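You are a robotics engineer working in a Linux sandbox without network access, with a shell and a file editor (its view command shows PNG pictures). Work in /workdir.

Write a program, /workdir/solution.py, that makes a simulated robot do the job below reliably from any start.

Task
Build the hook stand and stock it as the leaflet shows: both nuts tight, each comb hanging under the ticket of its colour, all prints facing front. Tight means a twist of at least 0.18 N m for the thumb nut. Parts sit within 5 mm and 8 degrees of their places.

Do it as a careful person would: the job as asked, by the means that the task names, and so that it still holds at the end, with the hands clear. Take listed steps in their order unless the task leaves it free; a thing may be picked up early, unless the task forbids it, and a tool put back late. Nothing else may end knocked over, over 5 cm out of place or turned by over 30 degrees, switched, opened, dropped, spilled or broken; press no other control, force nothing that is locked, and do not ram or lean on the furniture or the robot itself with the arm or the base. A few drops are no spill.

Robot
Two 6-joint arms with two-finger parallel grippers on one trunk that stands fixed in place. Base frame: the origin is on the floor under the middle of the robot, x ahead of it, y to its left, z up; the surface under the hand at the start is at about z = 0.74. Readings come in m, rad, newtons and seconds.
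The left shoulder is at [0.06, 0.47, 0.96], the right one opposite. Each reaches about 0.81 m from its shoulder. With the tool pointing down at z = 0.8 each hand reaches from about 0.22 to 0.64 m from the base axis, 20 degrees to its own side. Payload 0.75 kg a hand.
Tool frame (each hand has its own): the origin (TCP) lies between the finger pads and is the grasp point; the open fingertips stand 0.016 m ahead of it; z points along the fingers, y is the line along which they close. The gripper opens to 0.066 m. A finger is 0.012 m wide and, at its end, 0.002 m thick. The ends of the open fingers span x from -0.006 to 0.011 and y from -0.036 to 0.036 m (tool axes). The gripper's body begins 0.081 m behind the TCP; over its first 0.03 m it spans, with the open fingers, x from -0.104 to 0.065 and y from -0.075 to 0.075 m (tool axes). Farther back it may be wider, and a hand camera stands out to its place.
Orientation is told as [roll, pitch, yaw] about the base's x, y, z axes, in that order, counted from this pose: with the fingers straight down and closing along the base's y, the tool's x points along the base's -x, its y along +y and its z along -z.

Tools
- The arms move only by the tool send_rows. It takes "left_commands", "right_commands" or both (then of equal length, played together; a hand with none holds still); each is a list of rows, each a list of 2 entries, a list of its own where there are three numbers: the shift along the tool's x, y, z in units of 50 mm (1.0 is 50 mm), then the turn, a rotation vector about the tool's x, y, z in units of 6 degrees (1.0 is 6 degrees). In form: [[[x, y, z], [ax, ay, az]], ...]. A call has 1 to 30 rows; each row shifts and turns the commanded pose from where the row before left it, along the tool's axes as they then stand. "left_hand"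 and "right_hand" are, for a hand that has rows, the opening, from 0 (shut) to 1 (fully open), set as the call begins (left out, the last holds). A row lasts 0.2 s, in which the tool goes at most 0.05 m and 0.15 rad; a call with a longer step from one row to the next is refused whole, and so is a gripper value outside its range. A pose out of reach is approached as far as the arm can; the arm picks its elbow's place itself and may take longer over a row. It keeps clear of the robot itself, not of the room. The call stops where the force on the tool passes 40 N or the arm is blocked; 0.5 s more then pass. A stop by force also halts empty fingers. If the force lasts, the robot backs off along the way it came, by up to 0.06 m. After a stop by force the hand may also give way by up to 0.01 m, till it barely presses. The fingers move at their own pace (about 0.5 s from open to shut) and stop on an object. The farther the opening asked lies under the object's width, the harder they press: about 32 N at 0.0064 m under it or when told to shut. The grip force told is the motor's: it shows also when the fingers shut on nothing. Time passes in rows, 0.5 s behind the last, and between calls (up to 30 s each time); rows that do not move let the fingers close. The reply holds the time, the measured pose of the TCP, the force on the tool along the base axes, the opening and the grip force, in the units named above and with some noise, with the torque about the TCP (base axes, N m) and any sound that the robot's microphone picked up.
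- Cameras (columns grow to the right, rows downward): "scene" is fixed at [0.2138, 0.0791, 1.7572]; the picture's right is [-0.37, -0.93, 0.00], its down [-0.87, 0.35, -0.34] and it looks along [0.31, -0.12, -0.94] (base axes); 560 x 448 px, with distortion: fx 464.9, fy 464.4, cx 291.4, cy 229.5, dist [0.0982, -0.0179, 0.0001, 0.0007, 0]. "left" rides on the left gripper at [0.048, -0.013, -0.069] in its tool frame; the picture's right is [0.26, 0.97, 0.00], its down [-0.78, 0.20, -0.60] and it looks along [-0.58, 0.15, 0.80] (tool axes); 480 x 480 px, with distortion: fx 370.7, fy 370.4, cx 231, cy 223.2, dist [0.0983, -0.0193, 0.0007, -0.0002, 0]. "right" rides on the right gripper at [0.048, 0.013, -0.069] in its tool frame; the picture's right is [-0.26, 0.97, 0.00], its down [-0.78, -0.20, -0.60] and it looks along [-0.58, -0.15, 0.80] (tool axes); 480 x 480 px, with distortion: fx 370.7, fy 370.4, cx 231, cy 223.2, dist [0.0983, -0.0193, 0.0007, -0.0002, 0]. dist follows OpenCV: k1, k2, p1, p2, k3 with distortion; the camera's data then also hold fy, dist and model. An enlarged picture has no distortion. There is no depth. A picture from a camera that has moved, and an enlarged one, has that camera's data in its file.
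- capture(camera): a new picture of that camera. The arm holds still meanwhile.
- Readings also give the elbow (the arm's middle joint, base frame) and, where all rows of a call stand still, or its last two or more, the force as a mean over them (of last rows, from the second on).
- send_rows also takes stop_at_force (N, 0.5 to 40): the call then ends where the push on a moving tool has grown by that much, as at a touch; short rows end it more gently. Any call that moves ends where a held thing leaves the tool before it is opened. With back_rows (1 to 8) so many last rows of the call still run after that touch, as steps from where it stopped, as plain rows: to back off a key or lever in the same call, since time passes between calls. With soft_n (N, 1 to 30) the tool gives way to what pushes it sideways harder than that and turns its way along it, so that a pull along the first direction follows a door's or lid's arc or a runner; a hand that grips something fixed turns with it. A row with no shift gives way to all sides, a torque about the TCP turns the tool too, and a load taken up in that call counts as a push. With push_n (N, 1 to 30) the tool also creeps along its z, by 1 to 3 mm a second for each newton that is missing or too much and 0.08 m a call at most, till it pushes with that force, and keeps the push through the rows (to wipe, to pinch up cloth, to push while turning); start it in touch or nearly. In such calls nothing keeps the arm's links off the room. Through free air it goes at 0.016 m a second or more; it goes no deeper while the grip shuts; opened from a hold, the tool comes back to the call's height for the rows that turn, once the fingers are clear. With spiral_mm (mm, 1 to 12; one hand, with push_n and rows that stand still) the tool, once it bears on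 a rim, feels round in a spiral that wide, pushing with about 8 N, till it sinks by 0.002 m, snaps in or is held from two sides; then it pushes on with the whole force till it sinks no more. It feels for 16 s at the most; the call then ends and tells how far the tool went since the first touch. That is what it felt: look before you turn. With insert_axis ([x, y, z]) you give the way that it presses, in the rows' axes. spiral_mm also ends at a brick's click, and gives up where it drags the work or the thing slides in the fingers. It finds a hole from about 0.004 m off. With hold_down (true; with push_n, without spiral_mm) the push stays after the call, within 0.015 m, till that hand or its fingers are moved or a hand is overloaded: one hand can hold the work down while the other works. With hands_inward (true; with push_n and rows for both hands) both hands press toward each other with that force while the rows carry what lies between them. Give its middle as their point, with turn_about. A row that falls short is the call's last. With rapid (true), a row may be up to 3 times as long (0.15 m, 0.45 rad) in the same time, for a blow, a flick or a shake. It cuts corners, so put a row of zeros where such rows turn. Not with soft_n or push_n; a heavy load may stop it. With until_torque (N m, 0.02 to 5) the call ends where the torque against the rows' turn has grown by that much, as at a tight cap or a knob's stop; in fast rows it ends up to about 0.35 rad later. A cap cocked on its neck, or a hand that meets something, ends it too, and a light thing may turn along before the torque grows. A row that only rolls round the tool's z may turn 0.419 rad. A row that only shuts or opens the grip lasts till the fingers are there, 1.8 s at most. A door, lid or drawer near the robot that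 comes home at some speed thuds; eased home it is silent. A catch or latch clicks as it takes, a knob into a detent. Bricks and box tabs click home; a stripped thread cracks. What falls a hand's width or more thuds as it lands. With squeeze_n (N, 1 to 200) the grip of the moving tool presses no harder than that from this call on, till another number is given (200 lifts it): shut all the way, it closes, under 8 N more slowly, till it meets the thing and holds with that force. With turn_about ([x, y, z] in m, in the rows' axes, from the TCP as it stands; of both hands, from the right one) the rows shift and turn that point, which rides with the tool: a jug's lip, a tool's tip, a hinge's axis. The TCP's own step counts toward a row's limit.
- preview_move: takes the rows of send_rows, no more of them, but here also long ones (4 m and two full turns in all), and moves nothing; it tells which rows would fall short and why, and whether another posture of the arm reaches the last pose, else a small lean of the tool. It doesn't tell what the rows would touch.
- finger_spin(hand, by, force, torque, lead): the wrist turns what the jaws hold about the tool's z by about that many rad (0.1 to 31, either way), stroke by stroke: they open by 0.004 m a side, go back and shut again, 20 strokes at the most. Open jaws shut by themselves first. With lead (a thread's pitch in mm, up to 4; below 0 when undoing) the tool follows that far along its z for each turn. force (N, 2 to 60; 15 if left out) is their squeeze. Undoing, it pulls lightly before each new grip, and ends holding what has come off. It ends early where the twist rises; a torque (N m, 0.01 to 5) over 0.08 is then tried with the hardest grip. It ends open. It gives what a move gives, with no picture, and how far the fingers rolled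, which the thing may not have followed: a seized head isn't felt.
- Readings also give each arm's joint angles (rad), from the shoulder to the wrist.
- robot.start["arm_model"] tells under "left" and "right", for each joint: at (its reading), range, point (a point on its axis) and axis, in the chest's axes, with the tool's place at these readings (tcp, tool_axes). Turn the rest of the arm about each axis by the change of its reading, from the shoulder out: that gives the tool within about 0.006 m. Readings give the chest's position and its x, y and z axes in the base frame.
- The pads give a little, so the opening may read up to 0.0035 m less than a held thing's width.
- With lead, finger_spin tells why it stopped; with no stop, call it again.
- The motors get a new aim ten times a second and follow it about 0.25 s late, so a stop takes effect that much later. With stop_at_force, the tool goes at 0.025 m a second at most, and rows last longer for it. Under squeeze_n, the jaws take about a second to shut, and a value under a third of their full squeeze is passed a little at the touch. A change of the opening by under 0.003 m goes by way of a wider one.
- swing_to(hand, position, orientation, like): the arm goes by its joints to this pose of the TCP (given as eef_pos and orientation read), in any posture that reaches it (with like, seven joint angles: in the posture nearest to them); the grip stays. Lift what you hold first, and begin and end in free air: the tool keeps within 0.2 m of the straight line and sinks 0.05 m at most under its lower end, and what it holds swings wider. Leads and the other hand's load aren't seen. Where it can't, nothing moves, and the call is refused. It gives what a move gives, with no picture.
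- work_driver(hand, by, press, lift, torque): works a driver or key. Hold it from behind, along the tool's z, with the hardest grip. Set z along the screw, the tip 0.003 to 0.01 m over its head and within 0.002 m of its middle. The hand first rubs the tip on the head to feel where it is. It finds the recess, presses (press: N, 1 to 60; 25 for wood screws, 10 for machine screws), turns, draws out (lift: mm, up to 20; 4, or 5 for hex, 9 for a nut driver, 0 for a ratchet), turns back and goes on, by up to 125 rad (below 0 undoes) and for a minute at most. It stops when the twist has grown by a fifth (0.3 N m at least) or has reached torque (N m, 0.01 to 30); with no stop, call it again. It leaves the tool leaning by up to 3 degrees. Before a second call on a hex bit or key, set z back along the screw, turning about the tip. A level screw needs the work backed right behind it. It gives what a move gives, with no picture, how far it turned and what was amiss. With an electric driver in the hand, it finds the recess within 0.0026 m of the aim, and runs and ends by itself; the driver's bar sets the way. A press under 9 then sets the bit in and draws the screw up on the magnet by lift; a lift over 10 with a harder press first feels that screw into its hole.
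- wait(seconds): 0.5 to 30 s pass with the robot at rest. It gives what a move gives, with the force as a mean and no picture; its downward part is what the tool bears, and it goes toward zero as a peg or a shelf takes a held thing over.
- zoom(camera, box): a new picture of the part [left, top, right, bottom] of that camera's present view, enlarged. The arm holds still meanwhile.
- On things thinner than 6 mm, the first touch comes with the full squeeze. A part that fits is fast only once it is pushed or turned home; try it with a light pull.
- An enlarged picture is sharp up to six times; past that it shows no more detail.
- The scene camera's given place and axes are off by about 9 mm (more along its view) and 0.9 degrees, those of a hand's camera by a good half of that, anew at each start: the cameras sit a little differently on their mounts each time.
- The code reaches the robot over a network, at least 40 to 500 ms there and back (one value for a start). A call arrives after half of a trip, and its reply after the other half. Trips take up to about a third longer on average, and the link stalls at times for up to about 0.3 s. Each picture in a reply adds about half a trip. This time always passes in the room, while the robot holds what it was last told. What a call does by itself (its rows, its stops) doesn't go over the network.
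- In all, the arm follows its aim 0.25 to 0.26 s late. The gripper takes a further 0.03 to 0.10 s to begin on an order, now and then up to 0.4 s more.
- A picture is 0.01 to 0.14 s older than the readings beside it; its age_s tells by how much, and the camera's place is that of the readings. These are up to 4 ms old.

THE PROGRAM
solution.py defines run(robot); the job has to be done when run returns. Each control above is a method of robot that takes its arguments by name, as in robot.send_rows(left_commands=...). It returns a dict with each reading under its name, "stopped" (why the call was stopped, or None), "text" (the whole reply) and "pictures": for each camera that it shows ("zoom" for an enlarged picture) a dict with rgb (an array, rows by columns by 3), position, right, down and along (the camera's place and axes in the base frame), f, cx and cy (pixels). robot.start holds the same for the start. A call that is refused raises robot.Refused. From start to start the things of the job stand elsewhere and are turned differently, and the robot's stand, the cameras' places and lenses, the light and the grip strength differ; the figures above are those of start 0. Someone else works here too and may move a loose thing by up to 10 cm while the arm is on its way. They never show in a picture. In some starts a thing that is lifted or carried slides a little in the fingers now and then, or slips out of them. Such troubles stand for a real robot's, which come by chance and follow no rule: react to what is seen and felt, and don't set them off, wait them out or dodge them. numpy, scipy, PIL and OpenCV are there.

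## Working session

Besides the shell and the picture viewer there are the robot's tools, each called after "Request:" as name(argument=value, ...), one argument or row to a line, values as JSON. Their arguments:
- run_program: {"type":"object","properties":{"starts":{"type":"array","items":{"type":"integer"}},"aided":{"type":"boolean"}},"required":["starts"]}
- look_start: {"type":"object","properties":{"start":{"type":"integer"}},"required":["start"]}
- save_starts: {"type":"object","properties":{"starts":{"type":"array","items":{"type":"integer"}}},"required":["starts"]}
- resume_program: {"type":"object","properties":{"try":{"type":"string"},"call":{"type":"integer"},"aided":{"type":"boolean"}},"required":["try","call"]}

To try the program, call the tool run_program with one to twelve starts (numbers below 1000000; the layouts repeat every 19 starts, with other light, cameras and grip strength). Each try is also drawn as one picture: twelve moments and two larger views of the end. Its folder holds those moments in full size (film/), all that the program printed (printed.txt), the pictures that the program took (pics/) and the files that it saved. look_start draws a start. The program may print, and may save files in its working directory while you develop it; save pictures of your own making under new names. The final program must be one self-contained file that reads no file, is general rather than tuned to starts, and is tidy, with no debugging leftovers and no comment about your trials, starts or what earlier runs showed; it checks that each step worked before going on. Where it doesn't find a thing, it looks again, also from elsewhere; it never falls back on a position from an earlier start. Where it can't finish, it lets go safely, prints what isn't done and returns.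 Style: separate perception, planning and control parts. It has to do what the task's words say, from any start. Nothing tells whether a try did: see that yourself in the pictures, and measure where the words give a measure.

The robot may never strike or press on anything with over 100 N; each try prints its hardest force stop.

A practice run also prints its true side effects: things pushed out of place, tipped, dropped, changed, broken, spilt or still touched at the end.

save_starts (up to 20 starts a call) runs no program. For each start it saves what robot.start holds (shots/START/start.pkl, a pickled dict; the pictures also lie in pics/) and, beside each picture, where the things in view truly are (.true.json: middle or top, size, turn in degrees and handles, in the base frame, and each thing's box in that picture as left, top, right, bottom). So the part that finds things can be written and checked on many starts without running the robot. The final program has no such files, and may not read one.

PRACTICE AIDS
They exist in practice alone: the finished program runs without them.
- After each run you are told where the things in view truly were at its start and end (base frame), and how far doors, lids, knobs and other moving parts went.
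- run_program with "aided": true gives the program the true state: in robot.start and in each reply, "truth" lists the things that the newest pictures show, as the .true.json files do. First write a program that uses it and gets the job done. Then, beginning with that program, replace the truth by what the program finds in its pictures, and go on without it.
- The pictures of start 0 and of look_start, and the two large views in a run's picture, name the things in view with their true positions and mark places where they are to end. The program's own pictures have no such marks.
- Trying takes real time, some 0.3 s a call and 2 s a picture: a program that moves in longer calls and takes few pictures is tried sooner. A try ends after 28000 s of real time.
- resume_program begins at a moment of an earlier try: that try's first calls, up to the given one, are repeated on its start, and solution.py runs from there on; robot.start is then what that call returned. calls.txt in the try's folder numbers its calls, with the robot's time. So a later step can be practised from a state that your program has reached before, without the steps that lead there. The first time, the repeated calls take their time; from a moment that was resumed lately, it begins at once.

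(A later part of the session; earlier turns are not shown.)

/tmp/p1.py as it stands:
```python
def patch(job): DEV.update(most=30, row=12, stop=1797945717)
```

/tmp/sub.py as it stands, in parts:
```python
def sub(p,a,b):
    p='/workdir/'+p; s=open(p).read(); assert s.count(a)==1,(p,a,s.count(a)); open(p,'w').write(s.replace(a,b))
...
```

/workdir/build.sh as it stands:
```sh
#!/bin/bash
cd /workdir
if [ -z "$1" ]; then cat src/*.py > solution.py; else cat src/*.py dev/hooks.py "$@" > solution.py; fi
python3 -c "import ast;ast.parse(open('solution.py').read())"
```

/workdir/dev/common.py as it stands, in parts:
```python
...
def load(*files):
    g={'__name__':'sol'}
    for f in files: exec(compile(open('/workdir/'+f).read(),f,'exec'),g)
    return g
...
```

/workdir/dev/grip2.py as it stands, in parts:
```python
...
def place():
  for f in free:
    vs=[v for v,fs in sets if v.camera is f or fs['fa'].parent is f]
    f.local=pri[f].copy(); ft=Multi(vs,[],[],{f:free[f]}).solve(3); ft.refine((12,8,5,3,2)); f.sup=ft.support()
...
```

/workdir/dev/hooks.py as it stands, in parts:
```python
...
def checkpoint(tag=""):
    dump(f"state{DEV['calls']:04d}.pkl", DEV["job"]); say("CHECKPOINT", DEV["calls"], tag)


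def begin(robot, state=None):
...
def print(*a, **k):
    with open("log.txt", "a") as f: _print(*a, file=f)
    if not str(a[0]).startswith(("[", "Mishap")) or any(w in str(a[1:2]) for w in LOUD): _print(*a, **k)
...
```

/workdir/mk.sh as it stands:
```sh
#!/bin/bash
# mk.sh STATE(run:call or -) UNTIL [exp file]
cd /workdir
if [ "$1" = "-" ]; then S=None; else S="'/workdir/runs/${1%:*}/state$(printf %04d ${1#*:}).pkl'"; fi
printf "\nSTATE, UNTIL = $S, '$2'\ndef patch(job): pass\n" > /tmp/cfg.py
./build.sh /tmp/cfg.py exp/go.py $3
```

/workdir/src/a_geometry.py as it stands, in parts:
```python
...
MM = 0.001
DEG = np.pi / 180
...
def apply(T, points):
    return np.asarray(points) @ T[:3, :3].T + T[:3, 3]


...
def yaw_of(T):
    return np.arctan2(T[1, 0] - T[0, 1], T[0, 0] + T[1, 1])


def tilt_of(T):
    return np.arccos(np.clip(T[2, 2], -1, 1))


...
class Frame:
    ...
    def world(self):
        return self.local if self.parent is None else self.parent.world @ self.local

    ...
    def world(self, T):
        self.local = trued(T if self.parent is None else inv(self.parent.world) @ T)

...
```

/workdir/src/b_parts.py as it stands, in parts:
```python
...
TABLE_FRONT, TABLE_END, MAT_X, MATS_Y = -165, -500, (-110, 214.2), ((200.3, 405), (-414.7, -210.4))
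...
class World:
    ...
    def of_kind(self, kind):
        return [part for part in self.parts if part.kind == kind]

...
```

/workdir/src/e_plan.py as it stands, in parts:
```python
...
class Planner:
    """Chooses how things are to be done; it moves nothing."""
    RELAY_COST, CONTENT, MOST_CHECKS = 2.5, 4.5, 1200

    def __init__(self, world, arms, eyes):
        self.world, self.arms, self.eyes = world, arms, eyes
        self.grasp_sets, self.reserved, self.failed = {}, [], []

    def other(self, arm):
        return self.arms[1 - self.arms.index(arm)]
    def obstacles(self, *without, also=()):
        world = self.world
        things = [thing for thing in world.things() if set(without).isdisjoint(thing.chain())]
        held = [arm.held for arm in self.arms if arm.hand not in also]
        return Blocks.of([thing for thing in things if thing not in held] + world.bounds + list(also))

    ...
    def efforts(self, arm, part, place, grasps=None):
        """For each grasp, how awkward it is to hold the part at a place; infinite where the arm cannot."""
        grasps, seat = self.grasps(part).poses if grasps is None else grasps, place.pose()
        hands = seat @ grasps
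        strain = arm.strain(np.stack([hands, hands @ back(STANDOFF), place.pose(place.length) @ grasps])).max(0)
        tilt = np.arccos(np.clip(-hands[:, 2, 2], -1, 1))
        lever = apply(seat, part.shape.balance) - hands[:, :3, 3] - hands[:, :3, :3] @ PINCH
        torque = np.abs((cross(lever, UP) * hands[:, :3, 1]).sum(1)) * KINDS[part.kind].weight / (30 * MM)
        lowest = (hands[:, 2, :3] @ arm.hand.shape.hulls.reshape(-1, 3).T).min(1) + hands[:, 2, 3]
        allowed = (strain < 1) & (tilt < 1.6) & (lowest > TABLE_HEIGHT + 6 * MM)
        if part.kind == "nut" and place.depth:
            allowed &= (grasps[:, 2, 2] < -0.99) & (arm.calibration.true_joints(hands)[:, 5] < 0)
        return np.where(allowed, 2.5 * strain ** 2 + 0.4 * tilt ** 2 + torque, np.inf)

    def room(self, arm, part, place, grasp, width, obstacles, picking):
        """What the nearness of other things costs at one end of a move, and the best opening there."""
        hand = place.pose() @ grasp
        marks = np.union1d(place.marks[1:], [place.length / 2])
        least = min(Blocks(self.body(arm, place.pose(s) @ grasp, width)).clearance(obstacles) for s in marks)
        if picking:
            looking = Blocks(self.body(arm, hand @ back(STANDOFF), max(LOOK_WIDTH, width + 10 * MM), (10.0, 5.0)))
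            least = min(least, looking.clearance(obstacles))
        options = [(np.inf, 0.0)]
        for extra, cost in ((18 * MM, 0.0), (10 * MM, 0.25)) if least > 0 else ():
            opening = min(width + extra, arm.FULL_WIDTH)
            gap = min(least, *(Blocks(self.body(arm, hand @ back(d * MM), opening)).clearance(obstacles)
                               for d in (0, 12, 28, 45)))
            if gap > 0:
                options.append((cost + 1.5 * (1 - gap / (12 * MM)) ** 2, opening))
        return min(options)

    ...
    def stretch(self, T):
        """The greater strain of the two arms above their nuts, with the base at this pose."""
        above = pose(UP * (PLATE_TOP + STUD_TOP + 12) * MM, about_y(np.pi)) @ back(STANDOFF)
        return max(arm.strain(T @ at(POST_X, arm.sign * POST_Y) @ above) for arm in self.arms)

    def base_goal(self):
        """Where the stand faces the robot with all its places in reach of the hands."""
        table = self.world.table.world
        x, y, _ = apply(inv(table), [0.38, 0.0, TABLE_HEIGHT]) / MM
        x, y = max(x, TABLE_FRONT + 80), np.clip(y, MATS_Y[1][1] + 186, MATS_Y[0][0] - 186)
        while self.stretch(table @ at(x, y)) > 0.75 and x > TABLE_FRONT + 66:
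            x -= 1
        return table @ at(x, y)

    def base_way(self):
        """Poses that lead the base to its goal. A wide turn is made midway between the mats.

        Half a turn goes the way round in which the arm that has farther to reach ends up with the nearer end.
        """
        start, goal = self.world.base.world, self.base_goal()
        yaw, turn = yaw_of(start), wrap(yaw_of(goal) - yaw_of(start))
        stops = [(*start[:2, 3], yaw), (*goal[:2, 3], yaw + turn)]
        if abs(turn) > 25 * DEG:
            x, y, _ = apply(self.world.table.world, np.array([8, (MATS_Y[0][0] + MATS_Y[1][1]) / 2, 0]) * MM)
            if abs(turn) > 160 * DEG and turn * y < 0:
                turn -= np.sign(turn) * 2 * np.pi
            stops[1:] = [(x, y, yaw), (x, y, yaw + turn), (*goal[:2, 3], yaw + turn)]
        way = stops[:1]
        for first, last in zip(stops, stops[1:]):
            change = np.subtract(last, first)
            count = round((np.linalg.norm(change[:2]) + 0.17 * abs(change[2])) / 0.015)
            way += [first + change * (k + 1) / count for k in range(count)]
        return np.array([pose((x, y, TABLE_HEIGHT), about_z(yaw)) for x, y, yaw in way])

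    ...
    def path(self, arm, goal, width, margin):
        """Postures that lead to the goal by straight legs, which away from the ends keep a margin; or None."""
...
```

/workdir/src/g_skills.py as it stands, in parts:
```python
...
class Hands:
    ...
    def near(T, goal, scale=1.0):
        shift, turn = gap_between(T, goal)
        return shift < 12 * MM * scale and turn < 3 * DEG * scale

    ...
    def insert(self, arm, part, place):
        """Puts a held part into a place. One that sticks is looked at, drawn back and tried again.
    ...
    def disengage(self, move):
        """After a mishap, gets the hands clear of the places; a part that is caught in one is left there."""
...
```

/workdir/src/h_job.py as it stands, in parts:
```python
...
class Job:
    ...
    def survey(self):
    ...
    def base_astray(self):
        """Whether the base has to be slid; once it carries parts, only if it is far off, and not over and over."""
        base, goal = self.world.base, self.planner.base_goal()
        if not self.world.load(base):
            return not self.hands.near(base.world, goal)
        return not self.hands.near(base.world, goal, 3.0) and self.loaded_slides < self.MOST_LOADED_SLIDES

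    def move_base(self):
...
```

```bash
cd /workdir; python3 - <<'E'
import sys; sys.path.insert(0,'dev')
from sub import *
sub('src/e_plan.py','''> 0.75 and x > TABLE_FRONT + 66:''','''> 0.6 and x > TABLE_FRONT + 60:''')
sub('src/e_plan.py','''            count = round((np.linalg.norm(change[:2]) + 0.17 * abs(change[2])) / 0.015)
''','''            count = max(round((np.linalg.norm(change[:2]) + 0.17 * abs(change[2])) / 0.015), last is stops[-1])
''')
sub('src/h_job.py','''        """Whether the base has to be slid; once it carries parts, only if it is far off, and not over and over."""
        base, goal = self.world.base, self.planner.base_goal()
        if not self.world.load(base):
            return not self.hands.near(base.world, goal)
        return not self.hands.near(base.world, goal, 3.0) and self.loaded_slides < self.MOST_LOADED_SLIDES
''','''        """Whether the base has to be slid. With parts on it, it may be farther off, as long as the arms reach them."""
        base = self.world.base
        scale = 0.6 if self.planner.stretch(base.world) > 0.9 else 3.0 if self.world.load(base) else 1.0
        astray = not self.hands.near(base.world, self.planner.base_goal(), scale)
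        return astray and self.loaded_slides < self.MOST_LOADED_SLIDES
''')
sub('src/h_job.py','''        world = self.world
        self.hands.disengage(self.move)
''','''        world, self.planner.daring = self.world, self.in_a_row > 1
        self.hands.disengage(self.move)
''')
sub('src/e_plan.py','''    """Chooses how things are to be done; it moves nothing."""''','''    """Chooses how things are to be done; it moves nothing. When daring, it makes do with less reach and room to spare."""''')
sub('src/e_plan.py','''        self.grasp_sets, self.reserved, self.failed = {}, [], []
''','''        self.grasp_sets, self.reserved, self.failed, self.daring = {}, [], [], False
''')
sub('src/e_plan.py','''        allowed = (strain < 1) & (tilt''','''        allowed = (strain < 1 + 0.25 * self.daring) & (tilt''')
sub('src/e_plan.py','''        options = [(np.inf, 0.0)]
        for extra, cost in ((18 * MM, 0.0), (10 * MM, 0.25)) if least > 0 else ():''','''        options, needed = [(np.inf, 0.0)], -1.5 * MM * self.daring
        for extra, cost in ((18 * MM, 0.0), (10 * MM, 0.25)) if least > needed else ():''')
sub('src/e_plan.py','''            if gap > 0:
                options.append''','''            if gap > needed:
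                options.append''')
E
echo "Planner.daring = False" >> dev/hooks.py
cat > exp/sv.py <<'E'


def run(robot):
    job = begin(robot, None)
    t = robot.start["truth"]; things = t["things"] if isinstance(t, dict) else t
    job.survey(); checkpoint()
    w = job.world
    up = [o for o in things if o["name"] == "upright"]; 
    off = np.mean([o["centre"] for o in up], 0) - np.mean([apply(p.world, p.shape.middle) for p in w.of_kind("upright")], 0) if len(up) == 2 else np.zeros(3)
    out = []
    for p in w.parts:
        if not p.parent: out.append(f"{p.name} LOST")
        elif not p.place.depth:
            name = {"base": "hook stand base", "bar": "hook bar", "hook": "display hook"}.get(p.kind)
            same = [o for o in things if o["name"] == name]
            d = min((np.linalg.norm(apply(p.world, p.shape.middle) + off - o["centre"]) for o in same), default=0)
            out.append(f"{p.name} y{yaw_of(p.world) / DEG:.0f} t{tilt_of(p.world) / DEG:.0f} d{d * 1e3:.0f}" + " DOUBTED" * (p in job.doubted))
    print("SURVEY", "; ".join(out))
E
./build.sh exp/sv.py; cat dev/dry.py
```

```text
"""Dry run: real planner and job, ideal arms, no vision after the survey.  dry.py N|STATEFILE [fault seed]"""
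from base0 import *
import time, traceback, os
dev(); from base0 import *
g['say']=lambda *a: LOG.append(" ".join(map(str,a)))
LOG=[]
arg=sys.argv[1]; seed=int(sys.argv[2]) if len(sys.argv)>2 else None
rng=np.random.default_rng(seed)
W={}
def send(self, rows, width=None, **o):
    DEV['calls']+=1
    self.joints=self.command-self.lead-self.lag; self.joints=self.command-self.lead-self.lag; self.reply=dict(self.reply); self.reply['stopped']=None
    if width is not None: self.width=max(min(width,.066), W.get(self.side,0)-.0009 if width==0 else 0)
    if o.get('until_torque') in (0.1,0.28) and (o['until_torque']>.2 or rng.random()<.08): self.reply['stopped']='torque grew'; self.place_frames(); self.forget_command(); raise Trouble('torque')
    if seed is not None and self.held and rng.random()<.002: self.width=0.0; LOG.append('FAULT slip'); W['drop']=self.held
    self.place_frames()
def steer(aims):
    for a,T in aims.items(): a.joints=a.command=a.calibration.joints_for(T); a.sense=np.zeros(6); a.lag=np.zeros(6); a.place_frames()
    return True
g['steer']=steer
if not arg.endswith('.pkl'):
    j=Job(Hybrid(arg)); DEV['job']=j; Arm.send=send; j.survey()
    0 and print(arg,[(p.name,(apply(inv(j.world.table.world),p.world[:3,3])*1e3).round().tolist()) for p in j.world.known() if not p.place.depth],'doubted',[p.name for p in j.doubted])
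else:
    j=undump(arg,None); DEV['job']=j; j.mishaps=Trouble,; Arm.send=send
    for p in j.world.parts: p.tips=np.array(KINDS[p.kind].tips)*MM
    for a in j.arms: a.forget_command()
grip=Hands.grip
def grip2(self,m): W[m.arm.side]=m.width; return grip(self,m)
Hands.grip=grip2
class F:
    def __init__(s,focus): s.seen={p:.8 for p in focus}
    def spread(s,*a): return np.zeros(6)
DEV['fit']=F([])
def follow_base(self,part,least):
    if part is self.world.base and seed is not None and self.world.load(self.world.base) and rng.random()<.15:
        b=self.world.base; d=np.array([rng.uniform(0,.09),rng.uniform(-.02,.02),0,0,0,rng.normal()*.1]); self.world.lay(b,twisted(j.planner.base_goal(),d)); LOG.append('FAULT base moved')
    return True
Eyes.follow=follow_base
def sight(self,views,part,carrier=None,or_at=None):
    if W.get('drop') is part: return False
    return not (seed is not None and rng.random()<.01)
def locate(self,views,part):
    W.pop('drop',None); w=self.world; w.lose(part)
    vac=w.vacancies(part.kind)
    if part.kind in FLAT or part.kind=='upright': w.put(part,vac[0])
    else: sp=j.planner.spots(part,j.planner.obstacles(part)); w.put(part,sp[rng.integers(len(sp))])
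    return .9
Eyes.capture=lambda s,a=None:None; Eyes.zooms=lambda s,*a:[]; Eyes.measure=lambda s,v,focus=(),scale=1:F(focus); Eyes.sight=sight
Eyes.calibrate=lambda *a:True; Eyes.absent=lambda s,v,p: seed is not None and rng.random()<.1; Eyes.locate=locate
NAME=os.path.basename(arg).split('.')[0].replace('dry_','').split('@')[0]; os.makedirs('/tmp/dry',exist_ok=True)
adv=Job.advance; K=[0]
def advance(self):
    if not arg.endswith('.pkl') or arg.endswith('@0.pkl'):
        for a in self.arms: a.robot=None
        self.eyes.robot=None; dump(f'/tmp/dry/{NAME}@{K[0]}.pkl',self); LOG.append(f'STEP {K[0]}'); K[0]+=1
    return adv(self)
Job.advance=advance
t=time.time(); DEV['row']=2 if seed is None else 99
try: j.work(); j.leave()
except Halt: pass
except Exception as e: print('FAILED',repr(e),[f'{f.name}:{f.lineno}' for f in traceback.extract_tb(e.__traceback__) if f.name not in ('_','<lambda>')][-4:])
open(f'/tmp/dry/{NAME}_{seed}.txt','w').write("\n".join(LOG))
print(NAME,'steps',K[0],'calls',DEV['calls'],f'{time.time()-t:.0f}s',' '.join((l.split()[1][:3] if l.split()[2] in('left','right') else l.split()[2][:3])+l.split(' cost ')[0].split()[-1][0].upper()+l.split(' cost ')[1][:3] if l.startswith('CARRY') else l[:5] for l in LOG if l.startswith(('CARRY','SLIDE','TROUB','FAULT'))))
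```

```bash
cd /workdir && ls && wc -l src/*.py && cat exp/sv.py && cat build.sh batch.sh && ls runs | tail -8
```

```text
batch.sh
build.sh
dev
exp
mk.sh
pics
runs
shots
solution.py
src
src_old
start0
   267 src/a_geometry.py
   402 src/b_parts.py
   469 src/c_vision.py
   327 src/d_eyes.py
   558 src/e_plan.py
   326 src/f_arm.py
   411 src/g_skills.py
   249 src/h_job.py
  3009 total


def run(robot):
    job = begin(robot, None)
    t = robot.start["truth"]; things = t["things"] if isinstance(t, dict) else t
    job.survey(); checkpoint()
    w = job.world
    up = [o for o in things if o["name"] == "upright"]; 
    off = np.mean([o["centre"] for o in up], 0) - np.mean([apply(p.world, p.shape.middle) for p in w.of_kind("upright")], 0) if len(up) == 2 else np.zeros(3)
    out = []
    for p in w.parts:
        if not p.parent: out.append(f"{p.name} LOST")
        elif not p.place.depth:
            name = {"base": "hook stand base", "bar": "hook bar", "hook": "display hook"}.get(p.kind)
            same = [o for o in things if o["name"] == name]
            d = min((np.linalg.norm(apply(p.world, p.shape.middle) + off - o["centre"]) for o in same), default=0)
            out.append(f"{p.name} y{yaw_of(p.world) / DEG:.0f} t{tilt_of(p.world) / DEG:.0f} d{d * 1e3:.0f}" + " DOUBTED" * (p in job.doubted))
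    print("SURVEY", "; ".join(out))
#!/bin/bash
cd /workdir
if [ -z "$1" ]; then cat src/*.py > solution.py; else cat src/*.py dev/hooks.py "$@" > solution.py; fi
python3 -c "import ast;ast.parse(open('solution.py').read())"
#!/bin/bash
# batch.sh MINUTES [STATE] [UNTIL] [ROW] [MOST]
cd /workdir
echo "def patch(job): DEV.update(most=${5:-6}, row=${4:-3}, stop=$(( $(date +%s) + $1 * 60 )))" > /tmp/p1.py
./mk.sh ${2:--} ${3:-none} /tmp/p1.py
051_start213
051_start218
051_start220
051_start228
052_start235
052_start238
052_start242
052_start244
```

```bash
cd /workdir && cat src/d_eyes.py
```

```text
# ======================================================================================
# Perception: keeping the world up to date with the robot's cameras
# ======================================================================================

class Eyes:
    """Takes pictures and measures from them where the kit, its parts and the hands are."""
    SEEN, SURE, CERTAIN, FIELD = 0.4, 0.55, 0.7, 0.13

    def __init__(self, robot, world, arms):
        self.robot, self.world, self.arms = robot, world, arms
        pictures = robot.start["pictures"]
        self.scene_camera = Frame("scene camera", camera_pose(pictures["scene"]))
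        self.lenses = {arm: View(pictures[arm.side], arm.camera) for arm in arms}
        self.lenses[None] = View(pictures["scene"], self.scene_camera)

    def scenery(self):
        return self.world.things() + [frame for arm in self.arms for frame in arm.body]

    def take(self, arm, reply):
        picture = next(iter(reply["pictures"].values()))
        if arm:
            arm.read_picture(picture)
        return View(picture, self.lenses[arm].camera)

    def capture(self, arm=None):
        """A whole picture of a hand's camera, or of the scene camera."""
        return self.take(arm, self.robot.capture(camera=arm.side if arm else "scene"))

    def box(self, arm, point, field):
        """The part of a camera's picture that shows a field of this width round a point."""
        lens = self.lenses[arm]
        depth = max(apply(inv(lens.camera.world), point)[2], 0.02)
        half = np.clip(field / depth * lens.focal[0] / lens.size[1], 1 / 6, 1) * lens.size / 2
        middle = np.clip(lens.project(point), half, lens.size - half)
        return np.concatenate([middle - half, middle + half])

    def zooms(self, arm, points, field):
        """Enlarged pictures that together show those of the points which the camera can see."""
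        views = []
        for point in points:
            if self.lenses[arm].shows(point) and not any(view.shows(point, 60) for view in views):
                box = np.round(self.box(arm, point, field)).astype(int).tolist()
                views.append(self.take(arm, self.robot.zoom(camera=arm.side if arm else "scene", box=box)))
        return views

    def foreseen(self, arm, points):
        """Views, without pictures, like those that enlarging these points would give."""
        lens, views = self.lenses[arm], []
        for point in points:
            if lens.shows(point) and not any(view.shows(point, 60) for view in views):
                box, view = self.box(arm, point, self.FIELD), copy.copy(lens)
                times = lens.size[0] / (box[2] - box[0])
                view.focal, view.centre = lens.focal * times, (lens.centre - box[:2]) * times
                view.field = lens.flats(box.reshape(2, 2))
                views.append(view)
        return views

    def doubt_of(self, part, scale=1.0):
        """How far a part may be from where it was last known: in the fingers, in a place, or lying loose."""
        spin = np.array([0, 0, 15 * (part.kind == "nut")])
        if part.place is None:
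            turn = spin + (1.2, 2.0 * scale, 1.2)
            return doubt(np.multiply((1.5, 0.5, 1.5), scale), turn, inv(part.local) @ pose(PINCH))
        if part.place.depth:
            sway = np.array([0.8, 0.8, 0]) * (part.kind == "bar")
            resting = part.seated or part.parent is self.world.table
            rocking = min(1.5, MM / (resting * np.ptp(part.tips[:, 1]) / 2 + 1e-6) / DEG)
            turn = spin + np.multiply((rocking, 1.5, rocking), scale)
            return doubt((sway + 0.7) * scale, turn, pose(part.tips.mean(0)))
        level = inv(part.world) @ pose(apply(part.world, part.shape.balance))
        shift = 2.5 * scale
        turn = spin[2] or shift * MM / part.shape.radius / DEG
        if tilt_of(part.world) < 3 * DEG:
            return doubt((shift, shift, 0.2), (0.1, 0.1, turn), level)
        return doubt((shift, shift, 2.5), (5, 5, 1.5 * turn), level)

    def measure(self, views, focus=(), scale=1.0):
        """Fits the hands that took these views and the parts in focus to all that stands firm."""
        world = self.world
        arms = [arm for arm in self.arms if any(view.camera is arm.camera for view in views)]
        firm = [part for part in world.known() if part.place and (part.place.depth or part is world.base)]
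        firm = [part for part in firm if any(Fit.in_sight(view, part) for view in views)]
        loose = [part for part in focus if part not in firm or scale > 1]
        free = {part: self.doubt_of(part, 0.4 if part is world.base else 1.0) for part in firm}
        free.update({arm.hand: arm.calibration.uncertainty(arm.joints) for arm in arms})
        free.update({part: self.doubt_of(part, scale) for part in loose})
        if not free:
            raise Trouble("nothing known is in sight")
        order = [world.base] * (world.base in firm and world.base not in loose) + [arm.hand for arm in arms]
        order += [part for part in focus[::-1] if part in free and part not in order]
        before = {frame: frame.local for frame in free}
        fit = fit_in_turn(views, world.mats + list(dict.fromkeys(firm + loose)), self.scenery(), free, order)
        fit.seen = {part: fit.support(part) for part in {*focus, *firm}}
        for arm in arms:
            self.learn(arm, fit, [view for view in views if view.camera is arm.camera])
        for part in fit.seen:
            if not (part in focus or part is world.base) or not self.convinces(part, fit.seen[part]):
                part.local = before[part]
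            world.settle(part)
        return fit

    def convinces(self, part, support):
        """A part felt between the fingers need not be seen as well as others; one askew in its holder, better."""
        if part.place is None:
            return support >= 0.25
        askew = part.place.depth and part.parent is self.world.table and not part.place.holds(part)
        return support >= (self.SURE if askew else self.SEEN)

    def learn(self, arm, fit, views):
        support = max(fit.support(view=view) for view in views)
        if support > 0.3:
            sure = fit.spread(arm.hand, self.world.table, np.zeros(3)) < Calibration.NOISE * 1.5
            arm.calibration.learn(arm.joints, arm.hand.world, support > 0.45 and sure.all())
        arm.place_frames()

    def sight(self, views, part, carrier=None, or_at=None):
        """Measures a part, and what is to carry it; tells whether the part was seen.

        If it does not quite fit where it should be, it is sought more widely, and round another pose as well.
        """
        starts = [part.local] + ([] if or_at is None else [inv(part.parent.world) @ or_at])
        fit = self.measure(views, [part] + [carrier] * (carrier is not None))
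        stand = [other for other in fit.seen if other is not part and self.world.base in other.chain()]
        for group, least in ((stand, 0.3), ([carrier] * (carrier is not None), 0.2)):
            counts = [fit.count(other) for other in group]
            if sum(counts) > 100 and np.average([fit.seen[other] for other in group], weights=counts) < least:
                raise Missing(self.world.base if group is stand else carrier)
        best, local, enough = fit.seen[part], part.local, self.SURE if or_at is None else self.CERTAIN
        for part.local in starts:
            if best < enough and (support := self.measure(views, [part], 3.5).seen[part]) > best + 0.06:
                best, local = support, part.local
        part.local = local
        return self.convinces(part, best)

    def follow(self, part, least):
        """Looks for a long loose part, with all that it carries, round its last place; tells whether it was seen so well."""
        last = part.world
        if self.search(self.zooms(None, [last[:3, 3]], 0.56), part, last) > least:
            return True
        self.world.lay(part, last)
        return False

    @staticmethod
    def find_mount(arm, views):
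        """Finds the camera's place on the hand from the open fingers; tells how well the worse one fits.

        The fingers alone are dark in all views, so they stand out in the brightest mix of these.
        """
        mix, free, results = copy.copy(views[0]), {arm.camera: doubt(3.3, 0.4)}, []
        mix.image = np.max([view.image for view in views], 0)
        for shift in itertools.product((-7, 0, 7), (-7, 0, 7), range(-14, 15, 7)):
            arm.camera.local = shifted(arm.told_mount, np.multiply(shift, MM))
            fit = Fit([mix], arm.fingers, arm.fingers, free).solve()
            results.append((min(map(fit.support, arm.fingers)), arm.camera.local[:3, 3]))
        arm.camera.local = pose(max(results, key=lambda result: result[0])[1], arm.told_mount[:3, :3])
        return min(map(Fit(views, arm.fingers, arm.fingers, free).solve().support, arm.fingers))

    def calibrate(self, arm, looks):
        """Finds the camera's place on the hand, then the arm's errors from each look; tells whether all that fits."""
        if self.find_mount(arm, [view for view, _ in looks]) < self.SEEN:
            return False
        now, supports = arm.joints, []
        for view, arm.joints in looks:
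            arm.place_frames()
            supports.append(self.measure([view]).support(view=view))
        arm.joints = now
        arm.place_frames()
        return np.median(supports) > 0.45

    def kit_guesses(self, view):
        """The likeliest poses of the kit, by the look of its two grey mats on the wooden table."""
        def warmth(colours):
            return np.float32(tones(colours).imag + 0.35 * np.log(colours.mean(-1) + 12))

        def grid(xs, ys):
            return np.stack(np.meshgrid(np.arange(*xs, 5 * MM), np.arange(*ys, 5 * MM), 0.0), -1)[:, :, 0]

        table, found = self.world.table, []
        ground, around = grid((0, 1.1), (-0.9, 0.9)) + UP * TABLE_HEIGHT, grid((-0.17, 0.27), (-0.5, 0.5))
        seen = warmth(view.sample(view.project(ground)))
        for yaw in range(-12, 13, 3):
            table.local = pose((0.42, 0, TABLE_HEIGHT), about_z(yaw * DEG))
            x, y, _ = np.moveaxis(around @ about_z(yaw * DEG) / MM, -1, 0)
            near = np.min([np.max([MAT_X[0] - x, x - MAT_X[1], low - y, y - high], 0) for low, high in MATS_Y], 0) < 35
            rays = apply(inv(view.camera.world), around[near] + table.local[:3, 3])
            expected = warmth(Caster(view.camera.world, self.world.things()).cast(rays[:, :2] / rays[:, 2:])[1])
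            pattern = np.zeros(near.shape, np.float32)
            pattern[near] = expected - expected.mean()
            scores = cv2.matchTemplate(seen, pattern, cv2.TM_CCORR)
            for row, column in np.argwhere(scores == cv2.dilate(scores, np.ones((9, 9)))):
                found.append((scores[row, column], pose(ground[row, column] - around[0, 0], about_z(yaw * DEG))))
        return distinct(found, 5, 0.03, 5 * DEG)

    def find_kit(self):
        """Finds the mats with what stands on them, and sets the scene camera right by them."""
        view, world, camera = self.capture(), self.world, self.scene_camera.local
        for kind in KINDS:
            for part, place in zip(world.of_kind(kind), world.holders(kind)):
                world.put(part, place)
        subjects, results = world.things()[1:], []
        free = {world.table: doubt((8, 8, 0.01), (0.01, 0.01, 1.5)), self.scene_camera: doubt((6, 6, 9), 0.7)}
        for world.table.local in self.kit_guesses(view):
            fit = Fit([view], subjects, self.scenery(), free).solve()
            results.append((fit.support(), fit.state()))
            self.scene_camera.local = camera
        support, state = max(results, key=lambda result: result[0])
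        if support < self.SEEN:
            raise Trouble("the kit's mats were not found")
        fit.restore(state)
        views = self.overview()
        Fit(views, subjects, self.scenery(), {self.scene_camera: doubt(4, 0.3)}).solve()
        return views

    def overview(self):
        """Enlarged pictures of the whole work place."""
        spots = apply(self.world.table.world, np.array([(40, 330, 20), (40, -10, 0), (30, -340, 20)]) * MM)
        return [view for spot in spots for view in self.zooms(None, [spot], 0.52)]

    def colour_shares(self, views, part, colours):
        """For each colour, how many pixels of the part's place show it, and how many pixels that place has."""
        pixels = []
        for view in views:
            rows, columns = np.nonzero(cv2.erode(silhouette(view, [(part.shape, part.world)]), np.ones((3, 3))))
            spots = np.column_stack([columns, rows])[::1 + len(rows) // 300]
            if len(spots):
                (own, paint), (scene, _) = (Caster(view.camera.world, things).cast(view.flats(spots))
                                            for things in ([part], self.scenery()))
                spots = spots[(own < 8) & (own < scene + MM) & (likeness(paint, part.shape.colour) > 0)]
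                pixels.append(view.image[spots[:, 1], spots[:, 0]] * colour_gain(view, self.scenery()))
        pixels = np.vstack([np.zeros((0, 3)), *pixels])
        return np.array([(likeness(pixels, colour) > 0).sum() for colour in colours]), len(pixels)

    def colours_place(self, views, part):
        """Whether a part's colour fills its place in a holder, though shade may hide its edges."""
        (count,), total = self.colour_shares(views, part, [part.shape.colour])
        return bool(part.place.depth and part.colour) and count > 0.5 * total > 10

    def check_holders(self, views):
        """Sorts out which colour stands in which holder, and which holders are empty."""
        world = self.world
        for kind in ("comb", "ticket"):
            parts = world.of_kind(kind)
            places = [part.place for part in parts]
            counts = [self.colour_shares(views, part, COLOURS.values()) for part in parts]
            shares = np.array([count / (total + 10) for count, total in counts])
            order = max(itertools.permutations(range(len(parts))), key=lambda row: shares[row, range(len(row))].sum())
            for part, index in zip(parts, order):
                world.put(part, places[index])
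        for part in world.known():
            if self.absent(views, part):
                world.lose(part)

    def absent(self, views, part):
        """Whether these views should show a part at its place and do not."""
        fit = Fit(views, [part], self.scenery(), {part: self.doubt_of(part)}).solve()
        absent = fit.count() > 10 and fit.support() < self.SEEN
        if absent or part.place.depth:
            fit.restore(fit.priors)
        return absent

    def close_up(self, part):
        """Enlarged pictures of the scene camera that show a part."""
        return self.zooms(None, [apply(part.world, part.shape.middle)], max(3.5 * part.shape.radius, self.FIELD))

    def search(self, views, part, like=None):
        """Looks for a part wherever it may sit or lie in these views, or only turned like a given pose.

        Tells how well the best find fits them.
        """
        world, found = self.world, [(0.0, None, None)]
        world.lose(part)
        maps = [self.evidence(view, part) for view in views]

        def candidates():
            yield [place.rest or place for place in world.vacancies(part.kind)]
            for lies in [part.lies[:1]] if part is world.base else [part.lies[:1], part.lies[1:]]:
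                poses = [T for view, evidence in zip(views, maps)
                         for T in sightings(view, evidence, part.shape, lies, world.ground)]
                poses = poses if like is None else [T for T in [like, *poses] if gap_between(like, T)[1] < 90 * DEG]
                yield [world.spot(T) for T in poses]

        for places in candidates():
            for place in places:
                world.put(part, place)
                if all((earlier.misfit(part) > np.array([5 * MM, 9 * DEG])).any() for _, earlier, _ in found[1:]):
                    found.append((self.likelihood(views, part), place, part.world))
            world.lose(part)
            if part.kind != "hook" and max(entry[0] for entry in found) > self.CERTAIN:
                break
        score, place, T = max(found, key=lambda entry: entry[0])
        if score:
            world.put(part, place if place.depth else world.spot(T), T)
        return score

    def likelihood(self, views, part):
        """Fits a part to the views near its place; tells from 0 to 1 how well its edges and its colour show there."""
        fit = Fit(views, [part], self.scenery(), {part: self.doubt_of(part, 2.0)}).solve()
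        if fit.support() < self.SEEN:
            return 0.0
        (count,), total = self.colour_shares(views, part, [part.shape.colour])
        return fit.support() * min(1, fit.count() / 30) * min(1, 0.5 + count / total) if count > 0.2 * total else 0.0

    def locate(self, views, part):
        """Searches these views of the scene camera; for a small part, enlargements of what could be that part."""
        if part.shape.radius < 0.1:
            self.world.lose(part)
            found = [[view.on_level(blob, TABLE_HEIGHT + 10 * MM)
                      for blob in blobs(view, self.evidence(view, part), part.shape)] for view in views]
            spots = [spot for group in itertools.zip_longest(*found) for spot in group if spot is not None]
            views = self.zooms(None, spots[:5], max(3.5 * part.shape.radius, self.FIELD))
        return self.search(views, part)

    def evidence(self, view, part):
        """Where the picture has the part's colour on the table without a known thing to account for it."""
        world = self.world
        evidence = likeness(view.image * colour_gain(view, self.scenery()), part.shape.colour)
        known = [thing for thing in self.scenery() if thing is not world.table and thing not in world.mats]
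        alike = [thing for thing in known if likeness(thing.shape.colour, part.shape.colour) > 0]
        hidden = silhouette(view, [(thing.shape, thing.world) for thing in known]) > 0
        evidence[hidden] = np.maximum(evidence[hidden], -0.15)
        evidence[cv2.dilate(silhouette(view, [(thing.shape, thing.world) for thing in alike]), np.ones((5, 5))) > 0] = -0.3
        pixels = np.stack(np.meshgrid(*map(np.arange, view.size)), -1)
        x, y, _ = np.moveaxis(apply(inv(world.table.world), view.on_level(pixels, TABLE_HEIGHT + 10 * MM)) / MM, -1, 0)
        evidence[(x < TABLE_FRONT - 10) | (x > 265) | (y < TABLE_END - 5) | (y > 530)] = -0.3
        return np.float32(evidence)
```

```bash
cd /workdir && cat src/h_job.py
```

```text
# ======================================================================================
# The job
# ======================================================================================

class Job:
    """Goes through the leaflet's steps. After a mishap it frees the hands, looks round and carries on from there."""
    MOST_STEPS, MOST_MISHAPS_IN_A_ROW, MOST_LOADED_SLIDES, MOST_TIDYINGS = 130, 9, 4, 6

    def __init__(self, robot):
        self.world, self.arms = World(), [Arm(robot, side) for side in ("left", "right")]
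        self.eyes = Eyes(robot, self.world, self.arms)
        self.planner = Planner(self.world, self.arms, self.eyes)
        self.hands = Hands(self.world, self.arms, self.eyes, self.planner)
        self.mishaps = Trouble, robot.Refused
        self.move, self.doubted, self.in_a_row = None, set(), 0
        self.surveyed, self.uncalibrated, self.looked, self.inspected = False, list(self.arms), False, False
        self.loaded_slides = self.tidyings = 0

    def survey(self):
        world, eyes = self.world, self.eyes
        for arm in self.arms:
            arm.follow([self.planner.parking(arm)], width=arm.FULL_WIDTH)
        views = eyes.find_kit()
        eyes.check_holders(views)
        for part in world.parts:
            if not part.parent and eyes.locate(views, part) < eyes.SURE:
                self.doubted.add(part)
        self.surveyed = True

    def calibrate(self, arm):
        looks = []
        for T in self.planner.inspections(arm):
            self.hands.travel(arm, T, arm.FULL_WIDTH)
            looks.append((self.eyes.capture(arm), arm.joints))
        seen = self.eyes.calibrate(arm, looks)
        self.hands.park([arm])
        if not seen:
            raise Trouble(f"the {arm.side} hand's camera does not see the kit")
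        self.uncalibrated.remove(arm)

    def follow_base(self):
        """Finds where the base stands now; the arms make way for the scene camera only as far as they must."""
        free = [arm for arm in self.arms if not arm.held]
        for arms, least in (([], self.eyes.SURE), (free, self.eyes.SURE), (self.arms, self.eyes.SEEN)):
            self.hands.park(arms)
            if self.eyes.follow(self.world.base, least):
                return
        raise Missing(self.world.base)

    def look_round(self):
        """Checks the base, the loose parts and the doubted ones with the hands away, and looks for what is lost."""
        world, eyes = self.world, self.eyes
        if world.base.parent:
            self.follow_base()
        self.hands.park(self.arms)
        if world.base in self.doubted and not world.load(world.base):
            world.lose(world.base)
        views, unsure = eyes.overview(), []
        for part in world.known():
            if not part.place.depth and part is not world.base and eyes.absent(eyes.close_up(part), part):
                world.lose(part)
            elif part.place.depth and part in self.doubted and not part.tight:
                unsure += [part] * (eyes.absent(views, part) or (world.on_stand(part) and not part.seated))
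        self.review(unsure)
        lost = [part for part in world.parts if not part.parent]
        for part in lost:
            if eyes.locate(views, part) < eyes.SURE:
                self.look_closer(part)
                views = eyes.overview()
        self.review([part for part in lost if world.on_stand(part)])
        self.doubted, self.looked = set(), True

    def review(self, parts):
        """Looks with all cameras at how parts sit in their places, and at what they carry.

        A part that is not seen there is lost, unless what rests on it is still in place.
        """
        world, eyes, lookers, views = self.world, self.eyes, [], []
        parts = set(parts)
        for part in world.parts:
            parts.update(world.burden(part) if part in parts else ())
        parts = [part for part in world.parts if part in parts and not part.tight]
        if not parts:
            return
        points = [apply(part.world, part.shape.middle) for part in parts]
        for arm in self.arms:
            if (T := self.planner.vantage(arm, parts)) is not None:
                self.hands.travel(arm, T, arm.FULL_WIDTH)
                lookers.append(arm)
        for arm in lookers:
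            views += [eyes.capture(arm)] + eyes.zooms(arm, points, 0.2)
        views += eyes.zooms(None, points, 0.2)
        seen = eyes.measure(views, parts[::-1]).seen
        for part in parts[::-1]:
            if world.burden(part):
                part.seated = True
            elif seen[part] < eyes.SEEN and not eyes.sight(views, part):
                world.lose(part)
            else:
                part.seated = part.place.holds(part, 1.25 if part.seated else 1.0)
        self.hands.park(self.arms)

    def look_closer(self, part):
        """Looks for a part with the hands' cameras: first where it may have been glimpsed, then all over."""
        world, eyes = self.world, self.eyes
        glimpse = part.parent and part.place.turned(part.local)
        for arm, point in self.planner.rounds(glimpse and apply(part.world, part.shape.middle)):
            T = self.planner.overlook(arm, point)
            if T is not None:
                self.hands.travel(arm, T, arm.FULL_WIDTH)
                view = eyes.capture(arm)
                world.lose(part)
                eyes.measure([view])
                if eyes.search([view], part) > eyes.SURE:
                    break
                world.lose(part)
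        if glimpse and not part.parent:
            world.put(part, glimpse)
        self.hands.park(self.arms)

    def base_astray(self):
        """Whether the base has to be slid. With parts on it, it may be farther off, as long as the arms reach them."""
        base = self.world.base
        scale = 0.6 if self.planner.stretch(base.world) > 0.9 else 3.0 if self.world.load(base) else 1.0
        astray = not self.hands.near(base.world, self.planner.base_goal(), scale)
        return astray and self.loaded_slides < self.MOST_LOADED_SLIDES

    def move_base(self):
        world, planner, eyes = self.world, self.planner, self.eyes
        if not self.looked:
            return self.look_round()
        self.loaded_slides += bool(world.load(world.base))
        if move := planner.clearing(planner.base_way()):
            return self.carry(move)
        moves, way = planner.slide(planner.base_way())
        self.move = moves[0]
        self.hands.slide(moves, way)
        views = eyes.zooms(None, [world.base.world[:3, 3]], 0.45) + [eyes.capture(move.arm) for move in moves]
        if eyes.measure(views, [world.base], 3.0).seen[world.base] < eyes.SEEN:
            raise Missing(world.base)

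    def carry(self, move):
        self.move = move
        self.hands.carry(move)
        self.looked = self.inspected = False

    def open_places(self):
        """The leaflet's places that are not yet properly filled, in order, each with the parts that may fill it."""
        world = self.world
        for kind in world.STEPS[1:]:
            places = world.targets(kind)[::-1 if kind in ("upright", "ticket") else 1]
            homes = [place and world.home(place, kind) for place in places]
            for i, place in enumerate(places):
                if not homes[i]:
                    sitting = [place and world.sitting(place, kind) for place in places]
                    taken = sitting if kind == "nut" else homes[:i]
                    parts = [part for part in world.of_kind(kind) if part not in taken]
                    parts = [sitting[i]] if sitting[i] else parts
                    yield kind, place, {part: 1.5 * (part in homes) for part in parts
                                        if part.parent and place and part.colour == place.colour}

    def fill(self, kind, place, parts):
        moves = [move._replace(cost=move.cost + extra) for part, extra in parts.items()
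                 if (move := self.planner.route(part, [place]))]
        if not moves:
            self.doubted.update(parts)
            raise Trouble(f"no {kind} can be brought to its place")
        self.carry(min(moves, key=lambda move: move.cost))

    def inspect(self):
        """Looks the finished stand over; what no longer sits well has to be done again."""
        self.follow_base()
        self.hands.park(self.arms)
        self.review([part for part in self.world.parts if part.kind in ("hook", "sign")])
        self.inspected = True

    def advance(self):
        """Does the next thing that is to be done; tells whether there was one."""
        world, self.planner.daring = self.world, self.in_a_row > 1
        self.hands.disengage(self.move)
        if not self.surveyed:
            self.survey()
        elif self.uncalibrated:
            self.calibrate(self.uncalibrated[0])
        elif self.move and self.move.arm.held:
            self.follow_base()
            self.move = self.planner.unloading(self.move, self.in_a_row < 2)
            self.hands.deliver(self.move)
        elif self.doubted:
            self.look_round()
        elif not world.base.parent:
            raise Missing(world.base)
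        elif opening := next(self.open_places(), None):
            if not world.load(world.base) and self.tidyings < self.MOST_TIDYINGS and (move := self.planner.tidying()):
                self.tidyings += 1
                self.carry(move)
            elif self.base_astray():
                self.move_base()
            else:
                self.fill(*opening)
            self.in_a_row = 0
        elif not self.inspected:
            self.inspect()
        else:
            return False
        return True

    def note(self, mishap):
        print(f"Mishap: {mishap}.")
        self.in_a_row += 1
        if not isinstance(mishap, Moved):
            self.doubted.update([self.world.base, getattr(mishap, "part", self.world.base)])
            if self.move:
                self.doubted.update(link for link in [self.move.part, *self.move.place.parent.chain()]
                                    if link in self.world.parts)
                self.planner.failed.append(self.move)

    def work(self):
        for _ in range(self.MOST_STEPS):
            try:
                if not self.advance():
                    return
            except self.mishaps as mishap:
                self.note(mishap)
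                if self.in_a_row > self.MOST_MISHAPS_IN_A_ROW:
                    return

    def leave(self):
        """Puts down what is still held, takes the hands away and tells what is not done."""
        steps = [lambda: self.hands.disengage(self.move)]
        if self.move and self.move.arm.held:
            steps.append(lambda: self.move.arm.held and self.hands.deliver(self.planner.unloading(self.move, False)))
        for step in steps + [lambda arm=arm: self.hands.park([arm]) for arm in self.arms]:
            try:
                step()
            except self.mishaps as mishap:
                print(f"Mishap: {mishap}.")
        missing = [kind for kind, _, _ in self.open_places()]
        print("Not in place: " + ", ".join(missing) + "." if missing else "The stand is built and stocked.")


def run(robot):
    job = Job(robot)
    try:
        job.work()
    finally:
        job.leave()
```

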